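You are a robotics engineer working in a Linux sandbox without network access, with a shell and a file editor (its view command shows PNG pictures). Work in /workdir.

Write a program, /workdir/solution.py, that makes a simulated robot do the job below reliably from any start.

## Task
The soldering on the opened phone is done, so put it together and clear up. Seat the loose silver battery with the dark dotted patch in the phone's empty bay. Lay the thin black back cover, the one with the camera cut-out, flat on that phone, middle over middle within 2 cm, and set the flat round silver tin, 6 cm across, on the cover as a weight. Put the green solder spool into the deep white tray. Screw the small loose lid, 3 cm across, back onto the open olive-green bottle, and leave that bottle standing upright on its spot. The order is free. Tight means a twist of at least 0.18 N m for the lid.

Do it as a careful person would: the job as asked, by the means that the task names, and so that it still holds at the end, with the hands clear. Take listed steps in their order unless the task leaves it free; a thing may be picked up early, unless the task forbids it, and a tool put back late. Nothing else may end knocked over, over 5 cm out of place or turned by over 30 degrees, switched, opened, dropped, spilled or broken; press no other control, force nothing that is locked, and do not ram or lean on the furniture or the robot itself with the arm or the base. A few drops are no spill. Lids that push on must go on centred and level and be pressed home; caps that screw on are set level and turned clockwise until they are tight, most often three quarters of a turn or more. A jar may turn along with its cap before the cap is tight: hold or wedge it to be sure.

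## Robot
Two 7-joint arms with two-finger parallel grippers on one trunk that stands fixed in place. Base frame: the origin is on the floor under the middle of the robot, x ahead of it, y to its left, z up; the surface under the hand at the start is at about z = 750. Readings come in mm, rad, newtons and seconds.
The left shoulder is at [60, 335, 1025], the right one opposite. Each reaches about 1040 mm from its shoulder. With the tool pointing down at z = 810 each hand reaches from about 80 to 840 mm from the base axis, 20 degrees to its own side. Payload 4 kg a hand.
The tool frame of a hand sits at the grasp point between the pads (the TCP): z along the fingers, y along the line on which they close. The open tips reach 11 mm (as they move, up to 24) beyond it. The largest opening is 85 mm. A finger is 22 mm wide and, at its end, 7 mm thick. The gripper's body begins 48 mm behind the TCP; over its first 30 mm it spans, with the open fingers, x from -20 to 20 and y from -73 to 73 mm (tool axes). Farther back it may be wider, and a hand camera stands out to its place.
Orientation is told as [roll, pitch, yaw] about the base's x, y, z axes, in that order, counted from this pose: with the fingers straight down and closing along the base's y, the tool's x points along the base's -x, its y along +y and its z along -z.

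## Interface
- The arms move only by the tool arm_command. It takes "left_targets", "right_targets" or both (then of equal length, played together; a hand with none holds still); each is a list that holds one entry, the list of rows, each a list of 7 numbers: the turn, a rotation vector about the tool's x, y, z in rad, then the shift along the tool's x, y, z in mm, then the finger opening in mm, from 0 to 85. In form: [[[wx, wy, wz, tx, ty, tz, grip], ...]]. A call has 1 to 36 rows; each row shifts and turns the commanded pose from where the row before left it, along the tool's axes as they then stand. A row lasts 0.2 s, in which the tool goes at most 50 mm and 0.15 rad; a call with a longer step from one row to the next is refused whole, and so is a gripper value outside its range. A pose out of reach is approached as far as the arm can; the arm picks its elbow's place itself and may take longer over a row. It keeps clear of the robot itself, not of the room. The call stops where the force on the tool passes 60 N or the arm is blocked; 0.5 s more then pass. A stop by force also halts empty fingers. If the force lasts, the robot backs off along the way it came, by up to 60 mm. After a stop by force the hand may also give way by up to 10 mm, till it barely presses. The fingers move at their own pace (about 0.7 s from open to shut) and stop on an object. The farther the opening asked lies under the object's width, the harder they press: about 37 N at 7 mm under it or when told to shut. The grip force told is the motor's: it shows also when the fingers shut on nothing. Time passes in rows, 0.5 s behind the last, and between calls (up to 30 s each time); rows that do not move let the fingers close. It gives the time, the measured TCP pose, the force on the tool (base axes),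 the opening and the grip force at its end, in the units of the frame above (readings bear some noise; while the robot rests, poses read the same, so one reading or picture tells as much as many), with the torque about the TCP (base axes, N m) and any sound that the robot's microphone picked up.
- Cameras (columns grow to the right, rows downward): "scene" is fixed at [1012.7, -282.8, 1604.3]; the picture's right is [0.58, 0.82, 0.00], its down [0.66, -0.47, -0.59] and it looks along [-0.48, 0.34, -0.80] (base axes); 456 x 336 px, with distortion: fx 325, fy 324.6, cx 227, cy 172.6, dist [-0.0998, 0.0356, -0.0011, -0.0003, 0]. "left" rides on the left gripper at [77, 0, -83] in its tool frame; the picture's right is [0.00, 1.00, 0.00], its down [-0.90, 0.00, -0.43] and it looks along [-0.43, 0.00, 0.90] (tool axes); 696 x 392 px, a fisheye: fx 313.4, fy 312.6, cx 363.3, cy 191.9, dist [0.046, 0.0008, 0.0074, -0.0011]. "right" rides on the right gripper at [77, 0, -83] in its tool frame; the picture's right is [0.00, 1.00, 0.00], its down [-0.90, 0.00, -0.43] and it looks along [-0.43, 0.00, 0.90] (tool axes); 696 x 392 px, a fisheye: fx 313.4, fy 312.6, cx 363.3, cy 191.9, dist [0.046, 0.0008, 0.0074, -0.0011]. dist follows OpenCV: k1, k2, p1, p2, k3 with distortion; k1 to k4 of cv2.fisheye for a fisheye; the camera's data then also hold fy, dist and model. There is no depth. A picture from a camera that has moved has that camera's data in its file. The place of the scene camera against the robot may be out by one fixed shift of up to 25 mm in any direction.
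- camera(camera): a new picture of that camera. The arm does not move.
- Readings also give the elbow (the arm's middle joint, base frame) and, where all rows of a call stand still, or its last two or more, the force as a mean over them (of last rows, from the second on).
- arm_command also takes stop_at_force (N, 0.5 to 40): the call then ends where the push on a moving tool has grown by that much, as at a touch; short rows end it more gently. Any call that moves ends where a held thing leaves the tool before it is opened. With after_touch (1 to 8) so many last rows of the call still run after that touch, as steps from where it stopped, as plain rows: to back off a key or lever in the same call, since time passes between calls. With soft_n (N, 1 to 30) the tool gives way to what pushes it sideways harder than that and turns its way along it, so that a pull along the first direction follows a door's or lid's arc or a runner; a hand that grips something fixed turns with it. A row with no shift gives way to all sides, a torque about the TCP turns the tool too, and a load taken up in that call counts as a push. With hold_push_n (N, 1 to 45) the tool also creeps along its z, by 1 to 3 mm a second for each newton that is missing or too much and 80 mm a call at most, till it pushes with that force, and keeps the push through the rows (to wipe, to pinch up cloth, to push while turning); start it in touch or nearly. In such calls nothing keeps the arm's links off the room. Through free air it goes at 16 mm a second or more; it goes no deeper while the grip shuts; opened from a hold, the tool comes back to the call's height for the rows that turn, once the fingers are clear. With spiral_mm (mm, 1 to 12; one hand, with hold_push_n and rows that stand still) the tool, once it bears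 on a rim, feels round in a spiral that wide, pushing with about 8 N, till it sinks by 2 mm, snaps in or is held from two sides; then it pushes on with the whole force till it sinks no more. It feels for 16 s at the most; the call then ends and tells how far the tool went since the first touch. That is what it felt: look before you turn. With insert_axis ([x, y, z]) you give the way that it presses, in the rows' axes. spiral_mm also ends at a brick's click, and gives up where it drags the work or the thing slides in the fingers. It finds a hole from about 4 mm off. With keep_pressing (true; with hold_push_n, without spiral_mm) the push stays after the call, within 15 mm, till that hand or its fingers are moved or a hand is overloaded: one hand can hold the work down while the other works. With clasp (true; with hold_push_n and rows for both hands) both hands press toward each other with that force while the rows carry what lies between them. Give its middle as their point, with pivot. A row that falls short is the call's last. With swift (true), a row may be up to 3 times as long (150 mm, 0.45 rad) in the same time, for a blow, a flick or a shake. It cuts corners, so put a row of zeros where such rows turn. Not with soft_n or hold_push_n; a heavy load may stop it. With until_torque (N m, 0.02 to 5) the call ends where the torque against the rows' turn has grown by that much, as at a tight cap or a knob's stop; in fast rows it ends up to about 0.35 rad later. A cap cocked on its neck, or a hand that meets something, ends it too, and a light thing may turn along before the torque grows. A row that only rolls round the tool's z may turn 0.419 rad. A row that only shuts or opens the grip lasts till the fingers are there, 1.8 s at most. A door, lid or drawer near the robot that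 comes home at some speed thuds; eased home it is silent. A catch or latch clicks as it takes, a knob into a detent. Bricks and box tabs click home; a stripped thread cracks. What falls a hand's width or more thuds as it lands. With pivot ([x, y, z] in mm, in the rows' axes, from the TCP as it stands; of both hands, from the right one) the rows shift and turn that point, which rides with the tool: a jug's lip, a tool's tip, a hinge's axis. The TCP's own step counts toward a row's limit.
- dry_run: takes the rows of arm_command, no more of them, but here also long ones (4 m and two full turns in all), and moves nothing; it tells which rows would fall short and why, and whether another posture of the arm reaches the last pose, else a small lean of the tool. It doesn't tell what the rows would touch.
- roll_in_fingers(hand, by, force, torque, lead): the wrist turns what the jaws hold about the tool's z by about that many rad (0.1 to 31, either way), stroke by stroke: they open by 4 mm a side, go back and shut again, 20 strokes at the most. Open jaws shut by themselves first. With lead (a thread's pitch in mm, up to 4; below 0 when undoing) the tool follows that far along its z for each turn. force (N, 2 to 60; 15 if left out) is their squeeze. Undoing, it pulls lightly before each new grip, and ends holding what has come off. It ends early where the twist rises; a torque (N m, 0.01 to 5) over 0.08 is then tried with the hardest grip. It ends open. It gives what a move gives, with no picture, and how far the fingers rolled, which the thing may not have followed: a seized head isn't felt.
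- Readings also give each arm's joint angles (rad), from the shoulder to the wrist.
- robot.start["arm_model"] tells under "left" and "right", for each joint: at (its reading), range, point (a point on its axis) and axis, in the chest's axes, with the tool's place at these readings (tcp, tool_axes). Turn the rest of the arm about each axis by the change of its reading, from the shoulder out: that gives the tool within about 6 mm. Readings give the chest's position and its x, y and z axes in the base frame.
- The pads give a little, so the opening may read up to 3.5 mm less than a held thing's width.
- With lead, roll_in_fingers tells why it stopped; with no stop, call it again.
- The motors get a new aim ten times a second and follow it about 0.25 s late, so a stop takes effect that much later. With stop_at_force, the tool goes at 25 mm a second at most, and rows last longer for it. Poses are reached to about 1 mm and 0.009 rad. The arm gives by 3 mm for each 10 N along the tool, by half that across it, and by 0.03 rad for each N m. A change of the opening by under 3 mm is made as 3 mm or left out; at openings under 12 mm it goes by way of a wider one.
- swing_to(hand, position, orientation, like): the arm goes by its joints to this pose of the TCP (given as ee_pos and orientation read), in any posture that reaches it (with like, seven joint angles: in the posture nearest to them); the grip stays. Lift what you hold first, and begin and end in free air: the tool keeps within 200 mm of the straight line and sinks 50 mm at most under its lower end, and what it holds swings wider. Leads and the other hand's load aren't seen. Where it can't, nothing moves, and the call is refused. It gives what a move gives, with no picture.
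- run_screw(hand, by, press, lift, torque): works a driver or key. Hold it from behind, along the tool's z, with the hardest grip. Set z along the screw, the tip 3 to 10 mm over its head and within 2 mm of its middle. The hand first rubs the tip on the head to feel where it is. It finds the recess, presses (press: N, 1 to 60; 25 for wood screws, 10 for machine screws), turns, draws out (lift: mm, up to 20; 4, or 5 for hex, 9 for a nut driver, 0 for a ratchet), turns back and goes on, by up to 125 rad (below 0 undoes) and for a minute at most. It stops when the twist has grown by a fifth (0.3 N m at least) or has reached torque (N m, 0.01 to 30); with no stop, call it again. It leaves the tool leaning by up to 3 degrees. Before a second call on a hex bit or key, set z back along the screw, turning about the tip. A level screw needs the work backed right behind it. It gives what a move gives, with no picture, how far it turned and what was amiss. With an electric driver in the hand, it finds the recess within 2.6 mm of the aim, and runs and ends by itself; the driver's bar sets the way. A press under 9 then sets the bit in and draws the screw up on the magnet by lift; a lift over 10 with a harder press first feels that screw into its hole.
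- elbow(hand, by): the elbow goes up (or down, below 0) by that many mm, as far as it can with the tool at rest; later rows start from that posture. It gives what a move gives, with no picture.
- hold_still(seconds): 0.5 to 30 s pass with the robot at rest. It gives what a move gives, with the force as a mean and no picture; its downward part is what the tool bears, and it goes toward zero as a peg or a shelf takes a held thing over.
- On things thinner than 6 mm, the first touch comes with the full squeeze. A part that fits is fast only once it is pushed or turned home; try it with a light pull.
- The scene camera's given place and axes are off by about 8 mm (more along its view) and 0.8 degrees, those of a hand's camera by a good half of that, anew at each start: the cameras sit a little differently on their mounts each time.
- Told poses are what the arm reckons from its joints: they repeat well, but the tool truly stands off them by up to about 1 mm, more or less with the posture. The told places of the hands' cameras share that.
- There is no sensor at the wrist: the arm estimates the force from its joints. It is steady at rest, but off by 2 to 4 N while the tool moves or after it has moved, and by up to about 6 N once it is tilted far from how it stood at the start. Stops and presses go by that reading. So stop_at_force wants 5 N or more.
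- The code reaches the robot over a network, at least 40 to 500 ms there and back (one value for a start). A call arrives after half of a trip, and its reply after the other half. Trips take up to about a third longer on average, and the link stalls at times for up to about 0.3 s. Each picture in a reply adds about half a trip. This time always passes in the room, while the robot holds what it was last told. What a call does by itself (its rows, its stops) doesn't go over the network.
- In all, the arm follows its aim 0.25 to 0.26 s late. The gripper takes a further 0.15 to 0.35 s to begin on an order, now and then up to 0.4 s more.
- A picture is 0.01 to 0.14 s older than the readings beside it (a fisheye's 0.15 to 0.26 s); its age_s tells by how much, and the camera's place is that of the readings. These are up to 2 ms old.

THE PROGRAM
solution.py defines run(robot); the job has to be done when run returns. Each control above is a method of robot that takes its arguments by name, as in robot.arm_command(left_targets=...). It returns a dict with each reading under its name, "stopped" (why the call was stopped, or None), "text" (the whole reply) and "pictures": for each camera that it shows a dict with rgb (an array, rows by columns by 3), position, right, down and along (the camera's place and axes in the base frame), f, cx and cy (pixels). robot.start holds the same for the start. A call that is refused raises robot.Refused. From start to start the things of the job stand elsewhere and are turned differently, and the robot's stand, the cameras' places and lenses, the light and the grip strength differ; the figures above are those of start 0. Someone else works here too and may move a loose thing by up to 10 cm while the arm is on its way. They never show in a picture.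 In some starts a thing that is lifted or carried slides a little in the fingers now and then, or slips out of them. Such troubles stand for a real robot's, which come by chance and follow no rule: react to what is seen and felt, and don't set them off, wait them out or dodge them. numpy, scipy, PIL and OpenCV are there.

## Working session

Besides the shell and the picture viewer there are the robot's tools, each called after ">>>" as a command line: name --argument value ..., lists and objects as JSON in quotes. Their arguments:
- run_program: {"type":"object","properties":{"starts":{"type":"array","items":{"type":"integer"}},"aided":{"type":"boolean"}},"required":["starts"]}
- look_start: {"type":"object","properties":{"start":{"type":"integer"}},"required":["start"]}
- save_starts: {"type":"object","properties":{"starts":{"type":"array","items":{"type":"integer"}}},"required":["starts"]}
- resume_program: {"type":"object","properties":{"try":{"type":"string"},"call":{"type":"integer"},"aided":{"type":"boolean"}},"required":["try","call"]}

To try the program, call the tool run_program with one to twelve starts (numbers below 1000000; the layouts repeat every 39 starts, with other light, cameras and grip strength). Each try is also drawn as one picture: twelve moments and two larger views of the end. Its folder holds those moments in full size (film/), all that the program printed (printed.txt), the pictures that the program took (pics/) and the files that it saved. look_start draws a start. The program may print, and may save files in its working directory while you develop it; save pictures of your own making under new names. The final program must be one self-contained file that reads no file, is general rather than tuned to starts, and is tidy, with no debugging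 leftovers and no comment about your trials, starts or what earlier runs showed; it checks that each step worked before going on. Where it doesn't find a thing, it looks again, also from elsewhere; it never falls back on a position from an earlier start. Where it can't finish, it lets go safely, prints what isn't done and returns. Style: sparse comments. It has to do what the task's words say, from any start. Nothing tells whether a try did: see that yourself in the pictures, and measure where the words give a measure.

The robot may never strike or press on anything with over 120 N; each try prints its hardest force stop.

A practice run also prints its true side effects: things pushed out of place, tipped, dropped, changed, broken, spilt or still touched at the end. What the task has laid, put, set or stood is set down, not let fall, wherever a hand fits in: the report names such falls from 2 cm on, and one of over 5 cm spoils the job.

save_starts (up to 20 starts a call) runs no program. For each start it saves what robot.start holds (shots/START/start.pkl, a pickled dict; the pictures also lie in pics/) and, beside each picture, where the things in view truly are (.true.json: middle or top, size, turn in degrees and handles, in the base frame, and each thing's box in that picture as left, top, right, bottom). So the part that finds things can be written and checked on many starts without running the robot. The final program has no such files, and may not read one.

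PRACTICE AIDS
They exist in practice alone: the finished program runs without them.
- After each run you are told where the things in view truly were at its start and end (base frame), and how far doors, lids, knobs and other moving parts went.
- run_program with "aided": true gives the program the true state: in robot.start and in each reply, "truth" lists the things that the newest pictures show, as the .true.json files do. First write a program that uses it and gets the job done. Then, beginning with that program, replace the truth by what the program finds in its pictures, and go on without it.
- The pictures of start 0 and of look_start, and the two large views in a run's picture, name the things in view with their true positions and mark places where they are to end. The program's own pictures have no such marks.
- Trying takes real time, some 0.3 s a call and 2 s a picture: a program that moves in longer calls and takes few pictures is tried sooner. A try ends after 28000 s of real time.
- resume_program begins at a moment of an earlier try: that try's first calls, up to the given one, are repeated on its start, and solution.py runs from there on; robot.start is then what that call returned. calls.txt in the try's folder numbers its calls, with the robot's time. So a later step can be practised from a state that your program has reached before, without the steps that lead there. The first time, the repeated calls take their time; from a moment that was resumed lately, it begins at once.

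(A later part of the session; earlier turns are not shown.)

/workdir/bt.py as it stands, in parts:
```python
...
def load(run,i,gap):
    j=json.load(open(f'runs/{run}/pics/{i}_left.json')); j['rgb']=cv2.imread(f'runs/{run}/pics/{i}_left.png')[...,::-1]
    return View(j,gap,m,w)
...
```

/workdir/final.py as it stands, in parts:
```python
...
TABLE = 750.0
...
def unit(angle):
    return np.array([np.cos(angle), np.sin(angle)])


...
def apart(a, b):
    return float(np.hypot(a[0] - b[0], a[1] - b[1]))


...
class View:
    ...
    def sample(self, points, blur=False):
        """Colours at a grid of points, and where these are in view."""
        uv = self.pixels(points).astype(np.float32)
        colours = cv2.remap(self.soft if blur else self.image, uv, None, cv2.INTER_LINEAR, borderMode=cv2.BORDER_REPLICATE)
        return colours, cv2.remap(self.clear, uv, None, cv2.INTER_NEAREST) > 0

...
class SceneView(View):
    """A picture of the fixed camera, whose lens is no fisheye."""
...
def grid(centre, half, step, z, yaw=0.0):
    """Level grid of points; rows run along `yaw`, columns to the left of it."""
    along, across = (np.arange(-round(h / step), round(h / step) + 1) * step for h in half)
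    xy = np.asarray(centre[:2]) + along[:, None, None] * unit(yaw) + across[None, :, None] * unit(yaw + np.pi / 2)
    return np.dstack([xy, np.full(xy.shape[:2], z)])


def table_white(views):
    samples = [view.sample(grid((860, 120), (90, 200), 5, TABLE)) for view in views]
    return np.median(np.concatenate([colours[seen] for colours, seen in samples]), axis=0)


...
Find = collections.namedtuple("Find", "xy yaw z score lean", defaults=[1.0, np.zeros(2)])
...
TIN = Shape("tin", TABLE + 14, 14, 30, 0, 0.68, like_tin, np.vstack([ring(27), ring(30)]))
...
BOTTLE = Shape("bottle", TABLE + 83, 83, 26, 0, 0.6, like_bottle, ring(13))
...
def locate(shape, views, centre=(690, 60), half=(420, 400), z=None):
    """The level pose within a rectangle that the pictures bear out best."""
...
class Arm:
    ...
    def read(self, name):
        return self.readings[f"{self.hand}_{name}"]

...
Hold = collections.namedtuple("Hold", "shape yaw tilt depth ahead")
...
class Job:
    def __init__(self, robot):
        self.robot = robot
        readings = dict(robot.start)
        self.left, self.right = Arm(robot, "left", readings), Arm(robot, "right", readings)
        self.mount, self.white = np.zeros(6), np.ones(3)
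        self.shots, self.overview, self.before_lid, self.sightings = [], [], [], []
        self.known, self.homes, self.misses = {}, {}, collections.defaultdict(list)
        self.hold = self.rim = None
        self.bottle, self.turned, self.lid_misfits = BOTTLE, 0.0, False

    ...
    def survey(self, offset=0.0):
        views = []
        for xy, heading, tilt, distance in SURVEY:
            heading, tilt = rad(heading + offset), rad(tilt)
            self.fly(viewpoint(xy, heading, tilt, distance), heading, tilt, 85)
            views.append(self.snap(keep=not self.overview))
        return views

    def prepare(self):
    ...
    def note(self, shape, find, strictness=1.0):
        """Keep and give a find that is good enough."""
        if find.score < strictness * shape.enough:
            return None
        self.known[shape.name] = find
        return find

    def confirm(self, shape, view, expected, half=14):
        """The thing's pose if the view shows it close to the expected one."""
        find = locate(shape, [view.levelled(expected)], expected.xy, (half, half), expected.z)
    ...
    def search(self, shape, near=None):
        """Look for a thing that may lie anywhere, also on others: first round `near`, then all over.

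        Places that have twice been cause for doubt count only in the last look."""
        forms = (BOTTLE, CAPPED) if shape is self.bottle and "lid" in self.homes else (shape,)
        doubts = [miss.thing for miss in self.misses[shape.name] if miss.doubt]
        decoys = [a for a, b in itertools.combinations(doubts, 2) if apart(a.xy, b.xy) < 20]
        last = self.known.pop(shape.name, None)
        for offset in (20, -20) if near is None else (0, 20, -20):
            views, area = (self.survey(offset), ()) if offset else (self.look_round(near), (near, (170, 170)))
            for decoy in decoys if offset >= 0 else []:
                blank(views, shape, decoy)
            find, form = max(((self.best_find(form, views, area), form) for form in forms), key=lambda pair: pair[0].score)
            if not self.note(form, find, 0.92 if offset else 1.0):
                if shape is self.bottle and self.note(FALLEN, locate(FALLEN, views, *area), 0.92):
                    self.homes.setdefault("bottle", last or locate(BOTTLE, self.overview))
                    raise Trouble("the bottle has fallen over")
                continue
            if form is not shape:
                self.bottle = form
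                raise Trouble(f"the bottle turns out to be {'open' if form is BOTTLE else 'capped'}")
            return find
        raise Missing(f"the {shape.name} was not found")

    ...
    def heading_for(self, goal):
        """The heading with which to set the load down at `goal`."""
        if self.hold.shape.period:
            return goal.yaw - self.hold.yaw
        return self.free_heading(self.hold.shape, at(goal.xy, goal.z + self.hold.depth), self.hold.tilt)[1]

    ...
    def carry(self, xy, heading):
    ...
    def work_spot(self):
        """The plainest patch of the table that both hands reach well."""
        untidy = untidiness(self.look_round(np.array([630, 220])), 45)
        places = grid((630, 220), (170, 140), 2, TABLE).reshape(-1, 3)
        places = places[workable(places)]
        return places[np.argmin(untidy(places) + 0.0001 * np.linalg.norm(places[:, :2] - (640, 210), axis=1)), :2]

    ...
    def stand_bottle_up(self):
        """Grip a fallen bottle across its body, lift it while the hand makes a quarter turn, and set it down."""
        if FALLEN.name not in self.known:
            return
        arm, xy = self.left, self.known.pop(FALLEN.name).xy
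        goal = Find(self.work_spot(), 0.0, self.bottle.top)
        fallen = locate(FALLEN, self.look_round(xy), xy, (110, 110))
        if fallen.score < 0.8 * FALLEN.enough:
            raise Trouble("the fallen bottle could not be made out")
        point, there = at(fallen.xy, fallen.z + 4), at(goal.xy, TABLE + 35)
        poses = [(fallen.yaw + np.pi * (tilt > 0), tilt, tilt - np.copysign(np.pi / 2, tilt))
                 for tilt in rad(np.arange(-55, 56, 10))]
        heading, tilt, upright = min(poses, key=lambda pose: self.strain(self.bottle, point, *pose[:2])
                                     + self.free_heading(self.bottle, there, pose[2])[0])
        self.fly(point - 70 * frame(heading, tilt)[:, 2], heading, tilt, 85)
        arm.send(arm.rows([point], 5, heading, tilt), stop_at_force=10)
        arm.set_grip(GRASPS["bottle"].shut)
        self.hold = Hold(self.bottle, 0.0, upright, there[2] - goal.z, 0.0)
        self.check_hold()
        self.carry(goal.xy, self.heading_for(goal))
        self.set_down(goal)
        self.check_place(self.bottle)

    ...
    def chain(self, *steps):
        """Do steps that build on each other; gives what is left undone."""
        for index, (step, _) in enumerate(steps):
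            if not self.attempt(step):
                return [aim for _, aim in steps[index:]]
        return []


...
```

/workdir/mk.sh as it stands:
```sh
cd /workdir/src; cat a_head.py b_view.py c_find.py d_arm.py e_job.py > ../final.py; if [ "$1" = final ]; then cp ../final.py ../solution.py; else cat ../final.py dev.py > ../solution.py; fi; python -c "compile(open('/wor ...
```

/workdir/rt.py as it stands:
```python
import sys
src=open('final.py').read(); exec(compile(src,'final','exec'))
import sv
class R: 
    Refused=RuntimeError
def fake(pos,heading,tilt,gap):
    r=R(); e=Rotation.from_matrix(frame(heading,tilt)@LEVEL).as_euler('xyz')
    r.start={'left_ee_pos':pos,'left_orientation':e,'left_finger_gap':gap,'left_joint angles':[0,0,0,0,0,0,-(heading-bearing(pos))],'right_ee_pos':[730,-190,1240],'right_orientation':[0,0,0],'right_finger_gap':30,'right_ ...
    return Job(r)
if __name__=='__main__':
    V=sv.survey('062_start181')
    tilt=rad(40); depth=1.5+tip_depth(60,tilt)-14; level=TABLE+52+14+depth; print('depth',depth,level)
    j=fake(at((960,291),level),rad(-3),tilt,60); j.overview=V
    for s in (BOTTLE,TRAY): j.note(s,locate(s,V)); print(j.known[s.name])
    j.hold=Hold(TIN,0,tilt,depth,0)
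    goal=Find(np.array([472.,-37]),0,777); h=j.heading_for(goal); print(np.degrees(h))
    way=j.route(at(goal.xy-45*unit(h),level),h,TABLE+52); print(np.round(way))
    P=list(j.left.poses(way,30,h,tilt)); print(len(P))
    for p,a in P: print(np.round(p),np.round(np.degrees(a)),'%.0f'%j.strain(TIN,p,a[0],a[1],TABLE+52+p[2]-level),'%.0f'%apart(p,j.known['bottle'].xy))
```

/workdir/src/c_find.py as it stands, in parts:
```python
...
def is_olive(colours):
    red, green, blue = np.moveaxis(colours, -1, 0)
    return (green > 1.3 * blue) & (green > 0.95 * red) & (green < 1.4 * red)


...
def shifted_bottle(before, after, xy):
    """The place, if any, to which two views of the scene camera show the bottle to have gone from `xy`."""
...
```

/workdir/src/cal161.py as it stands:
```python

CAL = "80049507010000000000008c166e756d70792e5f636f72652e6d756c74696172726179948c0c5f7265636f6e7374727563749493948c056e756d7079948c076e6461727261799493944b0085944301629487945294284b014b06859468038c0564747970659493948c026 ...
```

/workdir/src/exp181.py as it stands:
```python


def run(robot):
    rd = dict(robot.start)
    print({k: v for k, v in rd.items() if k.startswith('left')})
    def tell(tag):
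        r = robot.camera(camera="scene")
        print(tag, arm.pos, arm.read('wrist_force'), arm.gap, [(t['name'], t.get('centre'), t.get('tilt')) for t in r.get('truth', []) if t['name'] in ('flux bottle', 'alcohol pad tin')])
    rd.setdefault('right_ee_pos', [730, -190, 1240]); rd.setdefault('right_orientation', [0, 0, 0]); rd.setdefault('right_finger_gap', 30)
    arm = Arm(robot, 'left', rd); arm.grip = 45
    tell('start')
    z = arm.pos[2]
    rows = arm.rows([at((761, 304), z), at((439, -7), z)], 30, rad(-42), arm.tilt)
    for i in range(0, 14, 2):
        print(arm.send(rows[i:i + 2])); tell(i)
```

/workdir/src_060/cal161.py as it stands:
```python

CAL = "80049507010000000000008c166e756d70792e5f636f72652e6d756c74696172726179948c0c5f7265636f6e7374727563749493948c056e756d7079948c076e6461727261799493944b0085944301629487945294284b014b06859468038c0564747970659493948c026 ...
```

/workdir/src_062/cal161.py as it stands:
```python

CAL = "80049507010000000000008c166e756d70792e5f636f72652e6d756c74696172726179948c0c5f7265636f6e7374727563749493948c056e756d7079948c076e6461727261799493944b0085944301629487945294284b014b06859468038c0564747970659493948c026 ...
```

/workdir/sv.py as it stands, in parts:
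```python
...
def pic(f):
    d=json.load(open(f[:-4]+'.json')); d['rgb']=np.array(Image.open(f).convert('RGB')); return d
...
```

>>> run_program --starts '[181,179,175,169,173,160,147,151]' --aided true

```text
start 181: the program ran to its end; ended at 467 s after 286 calls; force stops 0; side effects: none; picture: runs/064_start181/film.png
truly, at the start (base frame, mm): phone battery middle [650.0, 230.0, 754.0], turned -90.0 degrees; phone battery bay top [474.0, -55.0, 755.0], turned -90.0 degrees; back cover middle [600.0, 53.0, 765.0], turned -85.0 degrees; opened phone middle [474.0, -37.0, 756.0], turned -90.0 degrees; alcohol pad tin middle [960.0, 291.0, 757.0], turned -167.0 degrees; solder spool middle [537.0, 208.0, 765.0], turned 150.0 degrees; white tray top [807.0, -164.0, 753.0], turned 80.0 degrees; flux bottle middle [762.0, 195.0, 791.0], turned 51.0 degrees; lamp head middle [521.0, -280.0, 1115.0], turned to -0.0 degrees (shut 0.0, open 50.0); mouse wheel middle [504.0, 326.0, 777.0], turned to -0.0 degrees (shut 0.0, open 360.0); primary mouse button middle [506.0, 343.0, 771.0], turned to -0.0 degrees (shut 0.0, open 2.0); secondary mouse button middle [505.0, 309.0, 771.0], turned to -0.0 degrees (shut 0.0, open 2.0); computer mouse middle [476.0, 326.0, 771.0], turned -91.0 degrees; job sheet middle [564.0, 340.0, 752.0], its own corners [[505.0, 405.0, 750.0], [485.0, 302.0, 752.0], [622.0, 274.0, 752.0], [643.0, 377.0, 752.0]], 100% lying open; mobile phone middle [520.0, 510.0, 754.0], turned -82.0 degrees; precision screwdriver middle [509.0, -183.0, 762.0], turned 15.0 degrees
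truly, at the end (base frame, mm): phone battery bay top [472.0, -55.0, 755.0], turned -90.0 degrees; back cover middle [472.0, -36.0, 762.0], turned -90.0 degrees; opened phone middle [472.0, -36.0, 756.0], turned -90.0 degrees; alcohol pad tin middle [473.0, -39.0, 770.0], turned 70.0 degrees; solder spool middle [805.0, -165.0, 767.0], turned 164.0 degrees; white tray top [807.0, -164.0, 753.0], turned 80.0 degrees; flux bottle middle [763.0, 193.0, 791.0], turned 82.0 degrees; lid middle [763.0, 193.0, 831.0], turned 180.0 degrees; board holder middle [665.0, 74.0, 764.0], turned -90.0 degrees; cleaning sponge middle [850.0, 200.0, 761.0]; desolder wick reel middle [693.0, 50.0, 766.0], turned -80.0 degrees; holder jaw middle [665.0, 33.0, 767.0], slid to -0.0 (shut 0.0, open 35.0); mouse pad middle [556.0, 265.0, 751.0], turned -90.0 degrees; lamp head middle [521.0, -280.0, 1115.0], turned to -0.0 degrees (shut 0.0, open 50.0); job sheet middle [564.0, 340.0, 752.0], its own corners [[505.0, 405.0, 750.0], [485.0, 302.0, 752.0], [622.0, 274.0, 752.0], [643.0, 377.0, 752.0]], 100% lying open; toothbrush middle [855.0, 340.0, 758.0], turned -86.0 degrees
truly, parts that move: lamp head turns from 0 (shut) to 50 (open) degrees: -0 at the start, -0 to -0 on the way, -0 at the end; mouse wheel turns from 0 (shut) to 360 (open) degrees: -0 at the start, -0 to -0 on the way, -0 at the end; primary mouse button turns from 0 (shut) to 2 (open) degrees: -0 at the start, -0 to -0 on the way, -0 at the end; secondary mouse button turns from 0 (shut) to 2 (open) degrees: -0 at the start, -0 to -0 on the way, -0 at the end; tweezers leg turns from 0 (shut) to 4 (open) degrees: -0 at the start, -0 to -0 on the way, -0 at the end; holder jaw slides from 0 (shut) to 35 (open) mm: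 -0 at the start, -0 to -0 on the way, -0 at the end; heating plate switch slides from 0 (shut) to 8 (open) mm: -0 at the start, -0 to -0 on the way, -0 at the end; heat dial turns from 0 (shut) to 180 (open) degrees: 0 at the start, 0 to 0 on the way, 0 at the end
weigh_cover: the left arm did not get there (stopped in row 9 (left hand): the held thing left the tool; the commanded pose is now the measured one)
weigh_cover: the fingers did not get round the tin
weigh_cover: the fingers did not get round the tin
All done.
t 466.6

start 179: the program ran to its end; ended at 421 s after 228 calls; force stops 0; side effects: none; picture: runs/064_start179/film.png
truly, at the start (base frame, mm): phone battery middle [565.0, 251.0, 754.0], turned -6.0 degrees; phone battery bay top [374.0, -5.0, 755.0], turned -90.0 degrees; back cover middle [500.0, 103.0, 765.0], turned -85.0 degrees; opened phone middle [374.0, 13.0, 756.0], turned -90.0 degrees; alcohol pad tin middle [848.0, 361.0, 757.0], turned 69.0 degrees; solder spool middle [336.0, 277.0, 765.0], turned 17.0 degrees; white tray top [738.0, -87.0, 753.0], turned -64.0 degrees; flux bottle middle [854.0, 138.0, 791.0], turned 12.0 degrees; lamp head middle [421.0, -230.0, 1115.0], turned to -0.0 degrees (shut 0.0, open 50.0); gooseneck lamp middle [461.0, -281.0, 947.0], turned -90.0 degrees; crumpled tissue middle [504.0, -72.0, 763.0]; opening pick middle [451.0, -54.0, 753.0], turned -123.0 degrees; mouse wheel middle [404.0, 376.0, 777.0], turned to -0.0 degrees (shut 0.0, open 360.0); silicone repair mat middle [457.0, -27.0, 753.0], turned -90.0 degrees; tweezers middle [420.0, -128.0, 755.0], turned -130.0 degrees; primary mouse button middle [406.0, 393.0, 771.0], turned to -0.0 degrees (shut 0.0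, open 2.0)
truly, at the end (base frame, mm): phone battery bay top [372.0, -6.0, 755.0], turned -90.0 degrees; back cover middle [372.0, 13.0, 762.0], turned -90.0 degrees; opened phone middle [372.0, 13.0, 756.0], turned -90.0 degrees; alcohol pad tin middle [373.0, 15.0, 770.0], turned 21.0 degrees; solder spool middle [740.0, -86.0, 767.0], turned 147.0 degrees; white tray top [738.0, -87.0, 753.0], turned -64.0 degrees; flux bottle middle [855.0, 136.0, 791.0], turned 5.0 degrees; lid middle [855.0, 136.0, 831.0], turned 111.0 degrees; lid middle [950.0, 150.0, 860.0], turned -90.0 degrees; cleaning sponge middle [750.0, 250.0, 761.0]; alcohol bottle middle [950.0, 150.0, 806.0], turned -90.0 degrees; needle cap middle [961.0, 297.0, 798.0], turned -90.0 degrees; small plastic cup middle [950.0, 50.0, 770.0], turned -90.0 degrees; needle bottle middle [950.0, 280.0, 774.0], turned -90.0 degrees; desolder wick reel middle [593.0, 100.0, 766.0], turned -80.0 degrees; board holder middle [565.0, 124.0, 764.0], turned -90.0 degrees
truly, parts that move: lamp head turns from 0 (shut) to 50 (open) degrees: -0 at the start, -0 to -0 on the way, -0 at the end; mouse wheel turns from 0 (shut) to 360 (open) degrees: -0 at the start, -0 to -0 on the way, -0 at the end; primary mouse button turns from 0 (shut) to 2 (open) degrees: -0 at the start, -0 to -0 on the way, -0 at the end; secondary mouse button turns from 0 (shut) to 2 (open) degrees: -0 at the start, -0 to -0 on the way, -0 at the end; heating plate switch slides from 0 (shut) to 8 (open) mm: -0 at the start, -0 to -0 on the way, -0 at the end; holder jaw slides from 0 (shut) to 35 (open) mm: -0 at the start, -0 to -0 on the way, -0 at the end; tweezers leg turns from 0 (shut) to 4 (open) degrees: -0 at the start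, -0 to -0 on the way, -0 at the end; heat dial turns from 0 (shut) to 180 (open) degrees: 0 at the start, 0 to 0 on the way, 0 at the end
All done.
t 421.4

start 175: the program ran to its end; ended at 374 s after 229 calls; force stops 0; side effects: none; picture: runs/064_start175/film.png
truly, at the start (base frame, mm): phone battery middle [600.0, 230.0, 754.0], turned -90.0 degrees; phone battery bay top [424.0, -55.0, 755.0], turned -90.0 degrees; back cover middle [550.0, 53.0, 765.0], turned -85.0 degrees; opened phone middle [424.0, -37.0, 756.0], turned -90.0 degrees; alcohol pad tin middle [809.0, 68.0, 757.0], turned -109.0 degrees; solder spool middle [393.0, 237.0, 765.0], turned 93.0 degrees; white tray top [771.0, -142.0, 753.0], turned 103.0 degrees; flux bottle middle [709.0, 115.0, 791.0], turned -176.0 degrees; lamp head middle [471.0, -280.0, 1115.0], turned to -0.0 degrees (shut 0.0, open 50.0); gooseneck lamp middle [511.0, -331.0, 947.0], turned -90.0 degrees; secondary mouse button middle [455.0, 309.0, 771.0], turned to -0.0 degrees (shut 0.0, open 2.0); mouse wheel middle [454.0, 326.0, 777.0], turned to -0.0 degrees (shut 0.0, open 360.0); precision screwdriver middle [459.0, -183.0, 762.0], turned 15.0 degrees; tweezers middle [470.0, -178.0, 755.0], turned -130.0 degrees; tweezers leg middle [478.0, -175.0, 755.0], turned to -0.0 degrees (shut 0.0, open 4.0); mouse pad middle [506.0, 265.0, 751.0], turned -90.0 degrees
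truly, at the end (base frame, mm): phone battery bay top [423.0, -55.0, 755.0], turned -90.0 degrees; back cover middle [423.0, -37.0, 762.0], turned -90.0 degrees; opened phone middle [423.0, -37.0, 756.0], turned -90.0 degrees; alcohol pad tin middle [423.0, -38.0, 770.0], turned -135.0 degrees; solder spool middle [772.0, -139.0, 767.0], turned 26.0 degrees; white tray top [771.0, -142.0, 753.0], turned 103.0 degrees; flux bottle middle [710.0, 115.0, 791.0], turned 179.0 degrees; lid middle [710.0, 115.0, 831.0], turned 107.0 degrees; desolder wick reel middle [643.0, 50.0, 766.0], turned -80.0 degrees; board holder middle [615.0, 74.0, 764.0], turned -90.0 degrees; sim card middle [618.0, -4.0, 753.0], turned -98.0 degrees; cleaning sponge middle [800.0, 200.0, 761.0]; rosin pot middle [629.0, -32.0, 758.0], turned -90.0 degrees; phone case middle [511.0, 56.0, 758.0], turned -85.0 degrees; sim card holder middle [498.0, 65.0, 755.0], turned -85.0 degrees; mouse pad middle [506.0, 265.0, 751.0], turned -90.0 degrees
truly, parts that move: lamp head turns from 0 (shut) to 50 (open) degrees: -0 at the start, -0 to -0 on the way, -0 at the end; secondary mouse button turns from 0 (shut) to 2 (open) degrees: -0 at the start, -0 to -0 on the way, -0 at the end; mouse wheel turns from 0 (shut) to 360 (open) degrees: -0 at the start, -0 to -0 on the way, -0 at the end; tweezers leg turns from 0 (shut) to 4 (open) degrees: -0 at the start, -0 to -0 on the way, -0 at the end; primary mouse button turns from 0 (shut) to 2 (open) degrees: -0 at the start, -0 to -0 on the way, -0 at the end; holder jaw slides from 0 (shut) to 35 (open) mm: -0 at the start, -0 to -0 on the way, -0 at the end; heating plate switch slides from 0 (shut) to 8 (open) mm: -0 at the start, -0 to -0 on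 the way, -0 at the end; heat dial turns from 0 (shut) to 180 (open) degrees: 0 at the start, 0 to 0 on the way, 0 at the end
All done.
t 374.4

start 169: the program ran to its end; ended at 428 s after 228 calls; force stops 0; side effects: none; picture: runs/064_start169/film.png
truly, at the start (base frame, mm): phone battery middle [550.0, 230.0, 754.0], turned -90.0 degrees; phone battery bay top [374.0, -55.0, 755.0], turned -90.0 degrees; back cover middle [500.0, 53.0, 765.0], turned -85.0 degrees; opened phone middle [374.0, -37.0, 756.0], turned -90.0 degrees; alcohol pad tin middle [775.0, 119.0, 757.0], turned 70.0 degrees; solder spool middle [335.0, 196.0, 765.0], turned 2.0 degrees; white tray top [679.0, -183.0, 753.0], turned -90.0 degrees; flux bottle middle [815.0, -63.0, 791.0], turned 73.0 degrees; lamp head middle [421.0, -280.0, 1115.0], turned to -0.0 degrees (shut 0.0, open 50.0); gooseneck lamp middle [461.0, -331.0, 947.0], turned -90.0 degrees; secondary mouse button middle [405.0, 309.0, 771.0], turned to -0.0 degrees (shut 0.0, open 2.0); lid middle [360.0, 100.0, 758.0], turned -90.0 degrees; fan rotor middle [493.0, -258.0, 782.0], turned to 0.0 degrees (shut 0.0, open 360.0); crumpled tissue middle [504.0, -122.0, 763.0]; precision screwdriver middle [409.0, -183.0, 762.0], turned 15.0 degrees; mouse pad middle [456.0, 265.0, 751.0], turned -90.0 degrees
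truly, at the end (base frame, mm): back cover middle [374.0, -37.0, 762.0], turned -90.0 degrees; opened phone middle [374.0, -37.0, 756.0], turned -90.0 degrees; alcohol pad tin middle [373.0, -42.0, 770.0], turned 47.0 degrees; solder spool middle [678.0, -182.0, 767.0], turned 78.0 degrees; white tray top [679.0, -183.0, 753.0], turned -90.0 degrees; flux bottle middle [816.0, -66.0, 791.0], turned 72.0 degrees; lid middle [816.0, -66.0, 831.0], turned 111.0 degrees; eject pin middle [850.0, -181.0, 753.0], turned -90.0 degrees; white tray middle [679.0, -183.0, 766.0], turned -90.0 degrees; lid middle [950.0, 100.0, 860.0], turned -90.0 degrees; big plastic cup middle [950.0, -100.0, 785.0], turned -90.0 degrees; small plastic cup middle [950.0, 0.0, 770.0], turned -90.0 degrees; rosin pot middle [579.0, -32.0, 758.0], turned -90.0 degrees; desolder wick reel middle [593.0, 50.0, 766.0], turned -80.0 degrees; alcohol bottle middle [950.0, 100.0, 806.0], turned -90.0 degrees; black glue tube middle [587.0, -169.0, 765.0], turned 26.0 degrees
truly, parts that move: lamp head turns from 0 (shut) to 50 (open) degrees: -0 at the start, -0 to -0 on the way, -0 at the end; secondary mouse button turns from 0 (shut) to 2 (open) degrees: -0 at the start, -0 to -0 on the way, -0 at the end; fan rotor turns from 0 (shut) to 360 (open) degrees: 0 at the start, 0 to 0 on the way, 0 at the end; primary mouse button turns from 0 (shut) to 2 (open) degrees: -0 at the start, -0 to -0 on the way, -0 at the end; mouse wheel turns from 0 (shut) to 360 (open) degrees: -0 at the start, -0 to -0 on the way, -0 at the end; holder jaw slides from 0 (shut) to 35 (open) mm: -0 at the start, -0 to -0 on the way, -0 at the end; heating plate switch slides from 0 (shut) to 8 (open) mm: -0 at the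 start, -0 to -0 on the way, -0 at the end; heat dial turns from 0 (shut) to 180 (open) degrees: 0 at the start, 0 to 0 on the way, 0 at the end
All done.
t 428.0

start 173: the program ran to its end; ended at 490 s after 262 calls; force stops 0; side effects: none; picture: runs/064_start173/film.png
truly, at the start (base frame, mm): phone battery middle [600.0, 230.0, 754.0], turned -90.0 degrees; phone battery bay top [424.0, -55.0, 755.0], turned -90.0 degrees; back cover middle [550.0, 53.0, 765.0], turned -85.0 degrees; opened phone middle [424.0, -37.0, 756.0], turned -90.0 degrees; alcohol pad tin middle [832.0, 8.0, 757.0], turned 75.0 degrees; solder spool middle [514.0, 210.0, 765.0], turned 172.0 degrees; white tray top [784.0, -178.0, 753.0], turned -108.0 degrees; flux bottle middle [744.0, 72.0, 791.0], turned 173.0 degrees; lamp head middle [471.0, -280.0, 1115.0], turned to -0.0 degrees (shut 0.0, open 50.0); mouse wheel middle [454.0, 326.0, 777.0], turned to -0.0 degrees (shut 0.0, open 360.0); secondary mouse button middle [455.0, 309.0, 771.0], turned to -0.0 degrees (shut 0.0, open 2.0); primary mouse button middle [456.0, 343.0, 771.0], turned to -0.0 degrees (shut 0.0, open 2.0); mouse pad middle [506.0, 265.0, 751.0], turned -90.0 degrees; computer mouse middle [426.0, 326.0, 771.0], turned -91.0 degrees; job sheet middle [514.0, 340.0, 752.0], its own corners [[455.0, 405.0, 750.0], [435.0, 302.0, 752.0], [572.0, 274.0, 752.0], [593.0, 377.0, 752.0]], 100% lying open; gooseneck lamp middle [511.0, -331.0, 947.0], turned -90.0 degrees
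truly, at the end (base frame, mm): phone battery bay top [424.0, -55.0, 755.0], turned -90.0 degrees; back cover middle [424.0, -37.0, 762.0], turned -90.0 degrees; opened phone middle [424.0, -37.0, 756.0], turned -90.0 degrees; alcohol pad tin middle [422.0, -37.0, 770.0], turned 33.0 degrees; solder spool middle [782.0, -178.0, 767.0], turned -176.0 degrees; white tray top [784.0, -178.0, 753.0], turned -108.0 degrees; flux bottle middle [743.0, 71.0, 791.0], turned 172.0 degrees; lid middle [743.0, 71.0, 831.0], turned 108.0 degrees; desolder wick reel middle [643.0, 50.0, 766.0], turned -80.0 degrees; board holder middle [615.0, 74.0, 764.0], turned -90.0 degrees; holder jaw middle [615.0, 33.0, 767.0], slid to -0.0 (shut 0.0, open 35.0); sim card middle [618.0, -4.0, 753.0], turned -98.0 degrees; rosin pot middle [629.0, -32.0, 758.0], turned -90.0 degrees; cleaning sponge middle [800.0, 200.0, 761.0]; phone case middle [512.0, 56.0, 758.0], turned -85.0 degrees; cap of the black glue tube middle [636.0, -109.0, 770.0], turned 26.0 degrees
truly, parts that move: lamp head turns from 0 (shut) to 50 (open) degrees: -0 at the start, -0 to -0 on the way, -0 at the end; mouse wheel turns from 0 (shut) to 360 (open) degrees: -0 at the start, -0 to -0 on the way, -0 at the end; secondary mouse button turns from 0 (shut) to 2 (open) degrees: -0 at the start, -0 to -0 on the way, -0 at the end; primary mouse button turns from 0 (shut) to 2 (open) degrees: -0 at the start, -0 to -0 on the way, -0 at the end; holder jaw slides from 0 (shut) to 35 (open) mm: -0 at the start, -0 to -0 on the way, -0 at the end; heating plate switch slides from 0 (shut) to 8 (open) mm: -0 at the start, -0 to -0 on the way, -0 at the end; heat dial turns from 0 (shut) to 180 (open) degrees: 0 at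 the start, 0 to 0 on the way, 0 at the end; tweezers leg turns from 0 (shut) to 4 (open) degrees: -0 at the start, -0 to -0 on the way, -0 at the end
return_bottle: the left arm did not get there (stopped in row 3 (left hand): the held thing left the tool; the commanded pose is now the measured one)
All done.
t 489.9

start 160: the program ran to its end; ended at 561 s after 311 calls; force stops 0; side effects: none; picture: runs/064_start160/film.png
truly, at the start (base frame, mm): phone battery middle [600.0, 280.0, 754.0], turned -90.0 degrees; phone battery bay top [424.0, -5.0, 755.0], turned -90.0 degrees; back cover middle [550.0, 104.0, 765.0], turned -85.0 degrees; opened phone middle [424.0, 14.0, 756.0], turned -90.0 degrees; alcohol pad tin middle [930.0, 275.0, 757.0], turned 63.0 degrees; solder spool middle [390.0, 275.0, 765.0], turned 128.0 degrees; white tray top [796.0, -39.0, 753.0], turned 90.0 degrees; flux bottle middle [796.0, 153.0, 791.0], turned 148.0 degrees; lamp head middle [471.0, -230.0, 1115.0], turned to -0.0 degrees (shut 0.0, open 50.0); mouse wheel middle [453.0, 376.0, 777.0], turned to -0.0 degrees (shut 0.0, open 360.0); secondary mouse button middle [455.0, 359.0, 771.0], turned to -0.0 degrees (shut 0.0, open 2.0); primary mouse button middle [456.0, 393.0, 771.0], turned to -0.0 degrees (shut 0.0, open 2.0); computer mouse middle [425.0, 377.0, 771.0], turned -91.0 degrees; job sheet middle [514.0, 390.0, 752.0], its own corners [[455.0, 455.0, 750.0], [434.0, 353.0, 752.0], [572.0, 325.0, 752.0], [593.0, 427.0, 752.0]], 100% lying open; mouse pad middle [505.0, 315.0, 751.0], turned -90.0 degrees; gooseneck lamp middle [511.0, -280.0, 947.0], turned -90.0 degrees
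truly, at the end (base frame, mm): back cover middle [425.0, 12.0, 762.0], turned -89.0 degrees; opened phone middle [425.0, 12.0, 756.0], turned -90.0 degrees; alcohol pad tin middle [427.0, 12.0, 770.0], turned 6.0 degrees; solder spool middle [797.0, -36.0, 767.0], turned 50.0 degrees; white tray top [796.0, -39.0, 753.0], turned 90.0 degrees; flux bottle middle [797.0, 154.0, 791.0], turned 170.0 degrees; lid middle [797.0, 154.0, 831.0], turned -110.0 degrees; cleaning sponge middle [800.0, 250.0, 761.0]; desolder wick reel middle [643.0, 101.0, 766.0], turned -80.0 degrees; board holder middle [615.0, 124.0, 764.0], turned -90.0 degrees; holder jaw middle [615.0, 83.0, 767.0], slid to -0.0 (shut 0.0, open 35.0); rosin pot middle [629.0, 18.0, 758.0], turned -90.0 degrees; lid middle [1000.0, 150.0, 860.0], turned -90.0 degrees; white tray middle [796.0, -39.0, 766.0], turned 90.0 degrees; alcohol bottle middle [1000.0, 150.0, 806.0], turned -90.0 degrees; lamp head middle [471.0, -230.0, 1115.0], turned to -0.0 degrees (shut 0.0, open 50.0)
truly, parts that move: lamp head turns from 0 (shut) to 50 (open) degrees: -0 at the start, -0 to -0 on the way, -0 at the end; mouse wheel turns from 0 (shut) to 360 (open) degrees: -0 at the start, -0 to -0 on the way, -0 at the end; secondary mouse button turns from 0 (shut) to 2 (open) degrees: -0 at the start, -0 to -0 on the way, -0 at the end; primary mouse button turns from 0 (shut) to 2 (open) degrees: -0 at the start, -0 to -0 on the way, -0 at the end; tweezers leg turns from 0 (shut) to 4 (open) degrees: -0 at the start, -0 to -0 on the way, -0 at the end; holder jaw slides from 0 (shut) to 35 (open) mm: -0 at the start, -0 to -0 on the way, -0 at the end; heat dial turns from 0 (shut) to 180 (open) degrees: 0 at the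 start, 0 to 0 on the way, 0 at the end; heating plate switch slides from 0 (shut) to 8 (open) mm: -0 at the start, -0 to -0 on the way, -0 at the end
seat_battery: the left arm did not get there (stopped in row 9 (left hand): the held thing left the tool; the commanded pose is now the measured one)
close_bottle: the left arm did not get there (stopped in row 4 (left hand): the held thing left the tool; the commanded pose is now the measured one)
All done.
t 561.1

start 147: the program ran to its end; ended at 408 s after 224 calls; force stops 0; side effects: none; picture: runs/064_start147/film.png
truly, at the start (base frame, mm): phone battery middle [624.0, 252.0, 754.0], turned 88.0 degrees; phone battery bay top [424.0, -5.0, 755.0], turned -90.0 degrees; back cover middle [550.0, 103.0, 765.0], turned -85.0 degrees; opened phone middle [424.0, 13.0, 756.0], turned -90.0 degrees; alcohol pad tin middle [870.0, 278.0, 757.0], turned -102.0 degrees; solder spool middle [489.0, 289.0, 765.0], turned -120.0 degrees; white tray top [763.0, -54.0, 753.0], turned -86.0 degrees; flux bottle middle [733.0, 266.0, 791.0], turned -58.0 degrees; lamp head middle [471.0, -230.0, 1115.0], turned to -0.0 degrees (shut 0.0, open 50.0); gooseneck lamp middle [511.0, -281.0, 947.0], turned -90.0 degrees; primary mouse button middle [456.0, 393.0, 771.0], turned to -0.0 degrees (shut 0.0, open 2.0); secondary mouse button middle [455.0, 359.0, 771.0], turned to -0.0 degrees (shut 0.0, open 2.0); computer mouse middle [426.0, 376.0, 771.0], turned -91.0 degrees; precision screwdriver middle [459.0, -133.0, 762.0], turned 15.0 degrees; tweezers middle [470.0, -128.0, 755.0], turned -130.0 degrees; tweezers leg middle [478.0, -125.0, 755.0], turned to -0.0 degrees (shut 0.0, open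 4.0)
truly, at the end (base frame, mm): phone battery bay top [422.0, -5.0, 755.0], turned -89.0 degrees; back cover middle [422.0, 13.0, 762.0], turned -90.0 degrees; opened phone middle [422.0, 13.0, 756.0], turned -89.0 degrees; alcohol pad tin middle [423.0, 12.0, 770.0], turned -140.0 degrees; solder spool middle [764.0, -55.0, 767.0], turned 162.0 degrees; white tray top [763.0, -54.0, 753.0], turned -86.0 degrees; flux bottle middle [734.0, 265.0, 791.0], turned -63.0 degrees; lid middle [734.0, 265.0, 831.0], turned -163.0 degrees; toothbrush middle [805.0, 390.0, 758.0], turned -86.0 degrees; cleaning sponge middle [800.0, 250.0, 761.0]; job sheet middle [514.0, 390.0, 752.0], its own corners [[455.0, 455.0, 750.0], [435.0, 352.0, 752.0], [572.0, 324.0, 752.0], [593.0, 427.0, 752.0]], 100% lying open; heating plate switch middle [645.0, 520.0, 773.0], slid to -0.0 (shut 0.0, open 8.0); mouse pad middle [506.0, 315.0, 751.0], turned -90.0 degrees; secondary mouse button middle [455.0, 359.0, 771.0], turned to -0.0 degrees (shut 0.0, open 2.0); primary mouse button middle [456.0, 393.0, 771.0], turned to -0.0 degrees (shut 0.0, open 2.0); heat dial middle [638.0, 570.0, 777.0], turned to 0.0 degrees (shut 0.0, open 180.0)
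truly, parts that move: lamp head turns from 0 (shut) to 50 (open) degrees: -0 at the start, -0 to -0 on the way, -0 at the end; primary mouse button turns from 0 (shut) to 2 (open) degrees: -0 at the start, -0 to -0 on the way, -0 at the end; secondary mouse button turns from 0 (shut) to 2 (open) degrees: -0 at the start, -0 to -0 on the way, -0 at the end; tweezers leg turns from 0 (shut) to 4 (open) degrees: -0 at the start, -0 to -0 on the way, -0 at the end; focus knob turns from -150 (shut) to 150 (open) degrees: -0.7 at the start, -0.7 to -0.7 on the way, -0.7 at the end; mouse wheel turns from 0 (shut) to 360 (open) degrees: -0 at the start, -0 to -0 on the way, -0 at the end; holder jaw slides from 0 (shut) to 35 (open) mm: -0 at the start, -0 to -0 on the way, -0 at the end; heating plate switch slides from 0 (shut) to 8 (open) mm: -0 at the start, -0 to -0 on the way, -0 at the end
seat_battery: the left arm did not get there (stopped in row 3 (left hand): the held thing left the tool; the commanded pose is now the measured one)
All done.
t 407.8

start 151: the program ran to its end; ended at 539 s after 300 calls; force stops 0; side effects: none; picture: runs/064_start151/film.png
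truly, at the start (base frame, mm): phone battery middle [545.0, 208.0, 754.0], turned 106.0 degrees; phone battery bay top [424.0, -55.0, 755.0], turned -90.0 degrees; back cover middle [550.0, 53.0, 765.0], turned -85.0 degrees; opened phone middle [424.0, -37.0, 756.0], turned -90.0 degrees; alcohol pad tin middle [838.0, 85.0, 757.0], turned 60.0 degrees; solder spool middle [391.0, 218.0, 765.0], turned -156.0 degrees; white tray top [791.0, -126.0, 753.0], turned 67.0 degrees; flux bottle middle [709.0, 116.0, 791.0], turned -99.0 degrees; lamp head middle [471.0, -280.0, 1115.0], turned to -0.0 degrees (shut 0.0, open 50.0); gooseneck lamp middle [511.0, -331.0, 947.0], turned -90.0 degrees; secondary mouse button middle [455.0, 309.0, 771.0], turned to -0.0 degrees (shut 0.0, open 2.0); computer mouse middle [426.0, 326.0, 771.0], turned -91.0 degrees; precision screwdriver middle [459.0, -183.0, 762.0], turned 15.0 degrees; primary mouse button middle [456.0, 343.0, 771.0], turned to -0.0 degrees (shut 0.0, open 2.0); tweezers middle [470.0, -178.0, 755.0], turned -130.0 degrees; tweezers leg middle [478.0, -175.0, 755.0], turned to -0.0 degrees (shut 0.0, open 4.0)
truly, at the end (base frame, mm): phone battery bay top [424.0, -56.0, 755.0], turned -90.0 degrees; back cover middle [424.0, -38.0, 762.0], turned -90.0 degrees; opened phone middle [424.0, -38.0, 756.0], turned -90.0 degrees; alcohol pad tin middle [424.0, -35.0, 770.0], turned 32.0 degrees; solder spool middle [792.0, -128.0, 767.0], turned -42.0 degrees; white tray top [791.0, -126.0, 753.0], turned 67.0 degrees; flux bottle middle [801.0, 79.0, 791.0], turned -129.0 degrees; lid middle [801.0, 79.0, 831.0], turned 82.0 degrees; desolder wick reel middle [643.0, 50.0, 766.0], turned -80.0 degrees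; cleaning sponge middle [800.0, 200.0, 761.0]; board holder middle [615.0, 74.0, 764.0], turned -90.0 degrees; sim card middle [618.0, -4.0, 753.0], turned -98.0 degrees; rosin pot middle [629.0, -32.0, 758.0], turned -90.0 degrees; lid middle [1000.0, 100.0, 860.0], turned -90.0 degrees; alcohol bottle middle [1000.0, 100.0, 806.0], turned -90.0 degrees; white tray middle [791.0, -126.0, 766.0], turned 67.0 degrees
truly, parts that move: lamp head turns from 0 (shut) to 50 (open) degrees: -0 at the start, -0 to -0 on the way, -0 at the end; secondary mouse button turns from 0 (shut) to 2 (open) degrees: -0 at the start, -0 to -0 on the way, -0 at the end; primary mouse button turns from 0 (shut) to 2 (open) degrees: -0 at the start, -0 to -0 on the way, -0 at the end; tweezers leg turns from 0 (shut) to 4 (open) degrees: -0 at the start, -0 to -0 on the way, -0 at the end; mouse wheel turns from 0 (shut) to 360 (open) degrees: -0 at the start, -0 to -0 on the way, -0 at the end; holder jaw slides from 0 (shut) to 35 (open) mm: -0 at the start, -0 to -0 on the way, -0 at the end; heating plate switch slides from 0 (shut) to 8 (open) mm: -0 at the start, -0 to -0 on the way, -0 at the end; heat dial turns from 0 (shut) to 180 (open) degrees: 0 at the start, 0 to 0 on the way, 0 at the end
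seat_battery: the left arm did not get there (stopped in row 5 (left hand): the held thing left the tool; the commanded pose is now the measured one)
weigh_cover: the left arm did not get there (stopped in row 1 (left hand): the held thing left the tool; the commanded pose is now the measured one)
All done.
t 538.5
```

```bash
cd /workdir && grep -H SIGHTING runs/064*/trace.txt; cat > gl.py <<'E'
from rt import *
import pickle,glob
from ds import sheet,u8
ims=[]
for f in sorted(glob.glob(sys.argv[1])):
    L=pickle.load(open(f,'rb')); v0=SceneView(L[0][2]['pictures']['scene'],0)
    tr=lambda r:[t['centre'] for t in r.get('truth',[]) if t['name']=='flux bottle']
    b=np.array(tr(L[0][2])[0][:2]); pts=grid(b,(170,170),3,TABLE+40); out=[]
    def mask(v):
        c,s=v.sample(pts); return binary_opening(s&is_olive(c/table_white([v])),np.ones((3,3)))
    old=mask(v0)
    for i,(n,k,r) in enumerate(L):
        if n=='camera' and k['camera']=='scene':
            v=SceneView(r['pictures']['scene'],0); new=mask(v); t=tr(r)
            out.append('%d/%d%s%s'%(new.sum(),(new&~old).sum(),'*' if t and apart(t[0],b)>10 else '','!' if shifted_bottle(v0,v,b) else ''))
    print(f[5:17],old.sum(),*out)
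E
python gl.py 'runs/064*/log.pkl'
python - <<'E'
import pickle,sv
V=sv.survey('062_start181')
pickle.dump((sv.pic('runs/062_start181/pics/000_scene.png'),[v.picture for v in V],pickle.load(open('runs/062_start181/sv.pkl','rb'))),open('/workdir/e181.pkl','wb'))
E
grep -n "pickle\|_pk\|open(" src/cal161.py src/exp*.py | head
```

```text
064_start147 427 430/5 427/4 426/5 421/4 418/3 442/16 420/1 428/3 420/2 428/4 186/0 422/1 418/1 419/3 430/5
064_start151 357 353/6 359/9 350/6 352/8 362/11 362/10 364/11 366/12 361/9 352/10 356/8 100/7 288/12 358/9 354/8
064_start160 201 202/14 200/15 203/16 216/20 220/21 205/18 210/14 214/25 203/12 212/32 222/24 0/0 212/24 218/23
064_start169 200 198/8 170/3 166/1 154/2 165/1 183/5 181/9 179/5 174/3 175/3 180/5 179/10
064_start173 312 318/12 296/2 307/6 306/7 304/5 301/1 303/7 310/13 295/4 0/0 304/1 298/2
064_start175 198 189/11 176/6 197/8 189/6 184/9 180/5 199/14 199/10 201/11 93/0 184/10 203/12
064_start179 267 278/19 261/9 276/18 263/8 276/13 283/19 262/12 273/11 284/22 263/14 267/11 274/14
064_start181 210 166/4 208/11 189/10 223/18 205/12 200/7 179/10 196/10 181/6 179/6 192/3 190/7 198/9 200/12 207/8 203/16
src/exp2.py:15:    job.mount, job.white = _pk.loads(bytes.fromhex(CAL))
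```

```bash
cd /workdir && python - <<'E'
import base64,json
png=base64.b64encode(open('runs/062_start181/pics/000_scene.png','rb').read()).decode()
meta=json.load(open('runs/062_start181/pics/000_scene.json'))
open('src/exp181.py','w').write(f'''

PNG={png!r}
META={meta!r}
def run(robot):
    import base64
    rgb=cv2.imdecode(np.frombuffer(base64.b64decode(PNG),np.uint8),1)[:,:,::-1]
    class W:
        Refused=robot.Refused
        def __getattr__(s,n): return getattr(robot,n)
    w=W(); w.start={{'right_ee_pos':[730,-190,1240],'right_orientation':[0,0,0],'right_finger_gap':30,**robot.start,'pictures':{{'scene':{{**META,'rgb':rgb}}}}}}
    j=Job(w); j.left.grip=45
    j.known['bottle']=Find(np.array([761.4,193.5]),0,833.); j.known['tray']=Find(np.array([805.8,-164.2]),1.397,782.)
    j.hold=Hold(TIN,0,j.left.tilt,8.9,0)
    goal=Find(np.array([472.,-37]),0,777); h=j.heading_for(goal)
    route=j.route
    def spy(*a): way=route(*a); print(np.round(way)); return way
    j.route=spy
    j.carry(goal.xy-45*unit(h),h)
    print(j.sightings)
''')
E
cat final.py src/exp181.py > solution.py
```

```text
(no output)
```

>>> resume_program --try "062_start181" --call 100 --aided false

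```text
start 181: the program crashed; ended at 187 s after 3 calls; force stops 0; side effects: none; picture: runs/065_start181/film.png
truly, at the start (base frame, mm): phone battery middle [650.0, 230.0, 754.0], turned -90.0 degrees; phone battery bay top [474.0, -55.0, 755.0], turned -90.0 degrees; back cover middle [600.0, 53.0, 765.0], turned -85.0 degrees; opened phone middle [474.0, -37.0, 756.0], turned -90.0 degrees; alcohol pad tin middle [960.0, 291.0, 757.0], turned -167.0 degrees; solder spool middle [537.0, 208.0, 765.0], turned 150.0 degrees; white tray top [807.0, -164.0, 753.0], turned 80.0 degrees; flux bottle middle [762.0, 195.0, 791.0], turned 51.0 degrees; lamp head middle [521.0, -280.0, 1115.0], turned to -0.0 degrees (shut 0.0, open 50.0); mouse wheel middle [504.0, 326.0, 777.0], turned to -0.0 degrees (shut 0.0, open 360.0); primary mouse button middle [506.0, 343.0, 771.0], turned to -0.0 degrees (shut 0.0, open 2.0); secondary mouse button middle [505.0, 309.0, 771.0], turned to -0.0 degrees (shut 0.0, open 2.0); computer mouse middle [476.0, 326.0, 771.0], turned -91.0 degrees; job sheet middle [564.0, 340.0, 752.0], its own corners [[505.0, 405.0, 750.0], [485.0, 302.0, 752.0], [622.0, 274.0, 752.0], [643.0, 377.0, 752.0]], 100% lying open; mobile phone middle [520.0, 510.0, 754.0], turned -82.0 degrees; precision screwdriver middle [509.0, -183.0, 762.0], turned 15.0 degrees
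truly, at the end (base frame, mm): phone battery bay top [474.0, -56.0, 755.0], turned -90.0 degrees; back cover middle [472.0, -36.0, 762.0], turned -89.0 degrees; opened phone middle [474.0, -37.0, 756.0], turned -90.0 degrees; alcohol pad tin middle [777.0, 93.0, 757.0], turned 171.0 degrees; solder spool middle [806.0, -165.0, 767.0], turned 152.0 degrees; white tray top [807.0, -164.0, 753.0], turned 80.0 degrees; flux bottle middle [750.0, 259.0, 791.0], turned 52.0 degrees; desolder wick reel middle [693.0, 50.0, 766.0], turned -80.0 degrees; board holder middle [665.0, 74.0, 764.0], turned -90.0 degrees; rosin pot middle [679.0, -32.0, 758.0], turned -90.0 degrees; phone case middle [562.0, 56.0, 758.0], turned -85.0 degrees; sim card holder middle [548.0, 65.0, 755.0], turned -85.0 degrees; cleaning sponge middle [850.0, 200.0, 761.0]; cap of the black glue tube middle [686.0, -109.0, 770.0], turned 26.0 degrees; silicone repair mat middle [557.0, -77.0, 753.0], turned -90.0 degrees; crumpled tissue middle [604.0, -122.0, 763.0]
truly, parts that move: lamp head turns from 0 (shut) to 50 (open) degrees: -0 at the start, -0 to -0 on the way, -0 at the end; mouse wheel turns from 0 (shut) to 360 (open) degrees: -0 at the start, -0 to -0 on the way, -0 at the end; primary mouse button turns from 0 (shut) to 2 (open) degrees: -0 at the start, -0 to -0 on the way, -0 at the end; secondary mouse button turns from 0 (shut) to 2 (open) degrees: -0 at the start, -0 to -0 on the way, -0 at the end; heating plate switch slides from 0 (shut) to 8 (open) mm: -0 at the start, -0 to -0 on the way, -0 at the end
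[[839. 116. 825.]
 [439.  -7. 825.]]
Traceback (most recent call last):
  File "solution.py", line 1480, in run
    j.carry(goal.xy-45*unit(h),h)
    ~~~~~~~^^^^^^^^^^^^^^^^^^^^^^
  File "solution.py", line 998, in carry
    arm.go(*way, angles=(heading, self.hold.tilt), step=grasp.pace, pause=True)
    ~~~~~~^^^^^^^^^^^^^^^^^^^^^^^^^^^^^^^^^^^^^^^^^^^^^^^^^^^^^^^^^^^^^^^^^^^^^
  File "solution.py", line 589, in go
    raise Trouble(f"the {self.hand} arm did not get there ({stopped or 'out of reach'})")
<run_path>.Trouble: the left arm did not get there (stopped in row 12 (left hand): the held thing left the tool; the commanded pose is now the measured one)
```

```bash
cd /workdir && python - <<'E'
def sub(f,a,b):
    s=open('src/'+f).read(); assert s.count(a)==1,(f,a,s.count(a)); open('src/'+f,'w').write(s.replace(a,b))
sub('e_job.py','''        last = self.known.pop(shape.name, None)
''','''        self.known.pop(shape.name, None)
''')
sub('e_job.py','''                    self.homes.setdefault("bottle", last or locate(BOTTLE, self.overview))
''','')
sub('e_job.py','''        self.hold = self.rim = None
''','''        self.hold = self.rim = self.last_upright = None
''')
sub('e_job.py','''        self.known[shape.name] = find
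        return find
''','''        self.known[shape.name] = find
        if shape is BOTTLE:
            self.last_upright = find
        return find
''')
sub('e_job.py','''        goal = Find(self.work_spot(), 0.0, self.bottle.top)
''','''        self.homes.setdefault("bottle", self.last_upright or Find(xy, 0.0, BOTTLE.top))
        goal = Find(self.work_spot(), 0.0, self.bottle.top)
''')
E
sh mk.sh; cat > src/exp181.py <<'E'


def run(robot):
    r = robot.hold_still(seconds=0.5)
    class W:
        Refused = robot.Refused
        def __getattr__(s, n): return getattr(robot, n)
    w = W(); w.start = {**robot.start, **r, 'pictures': robot.camera(camera='scene')['pictures']}
    if 'right_ee_pos' not in w.start:
        w.start.update(robot.arm_command(right_targets=[[[0, 0, 0, 0, 0, 0, 30]]]), pictures=w.start['pictures'])
    job = Job(w)
    job.prepare()
    print({k: np.round(v.xy) for k, v in job.known.items()})
    job.note(BOTTLE, Find(np.array([750., 259.]), 0., 833.))
    print(job.chain((job.close_bottle, "lid")), job.chain((job.return_bottle, "back")))
E
cat final.py src/exp181.py > solution.py
```

```text
1463 ../final.py
```

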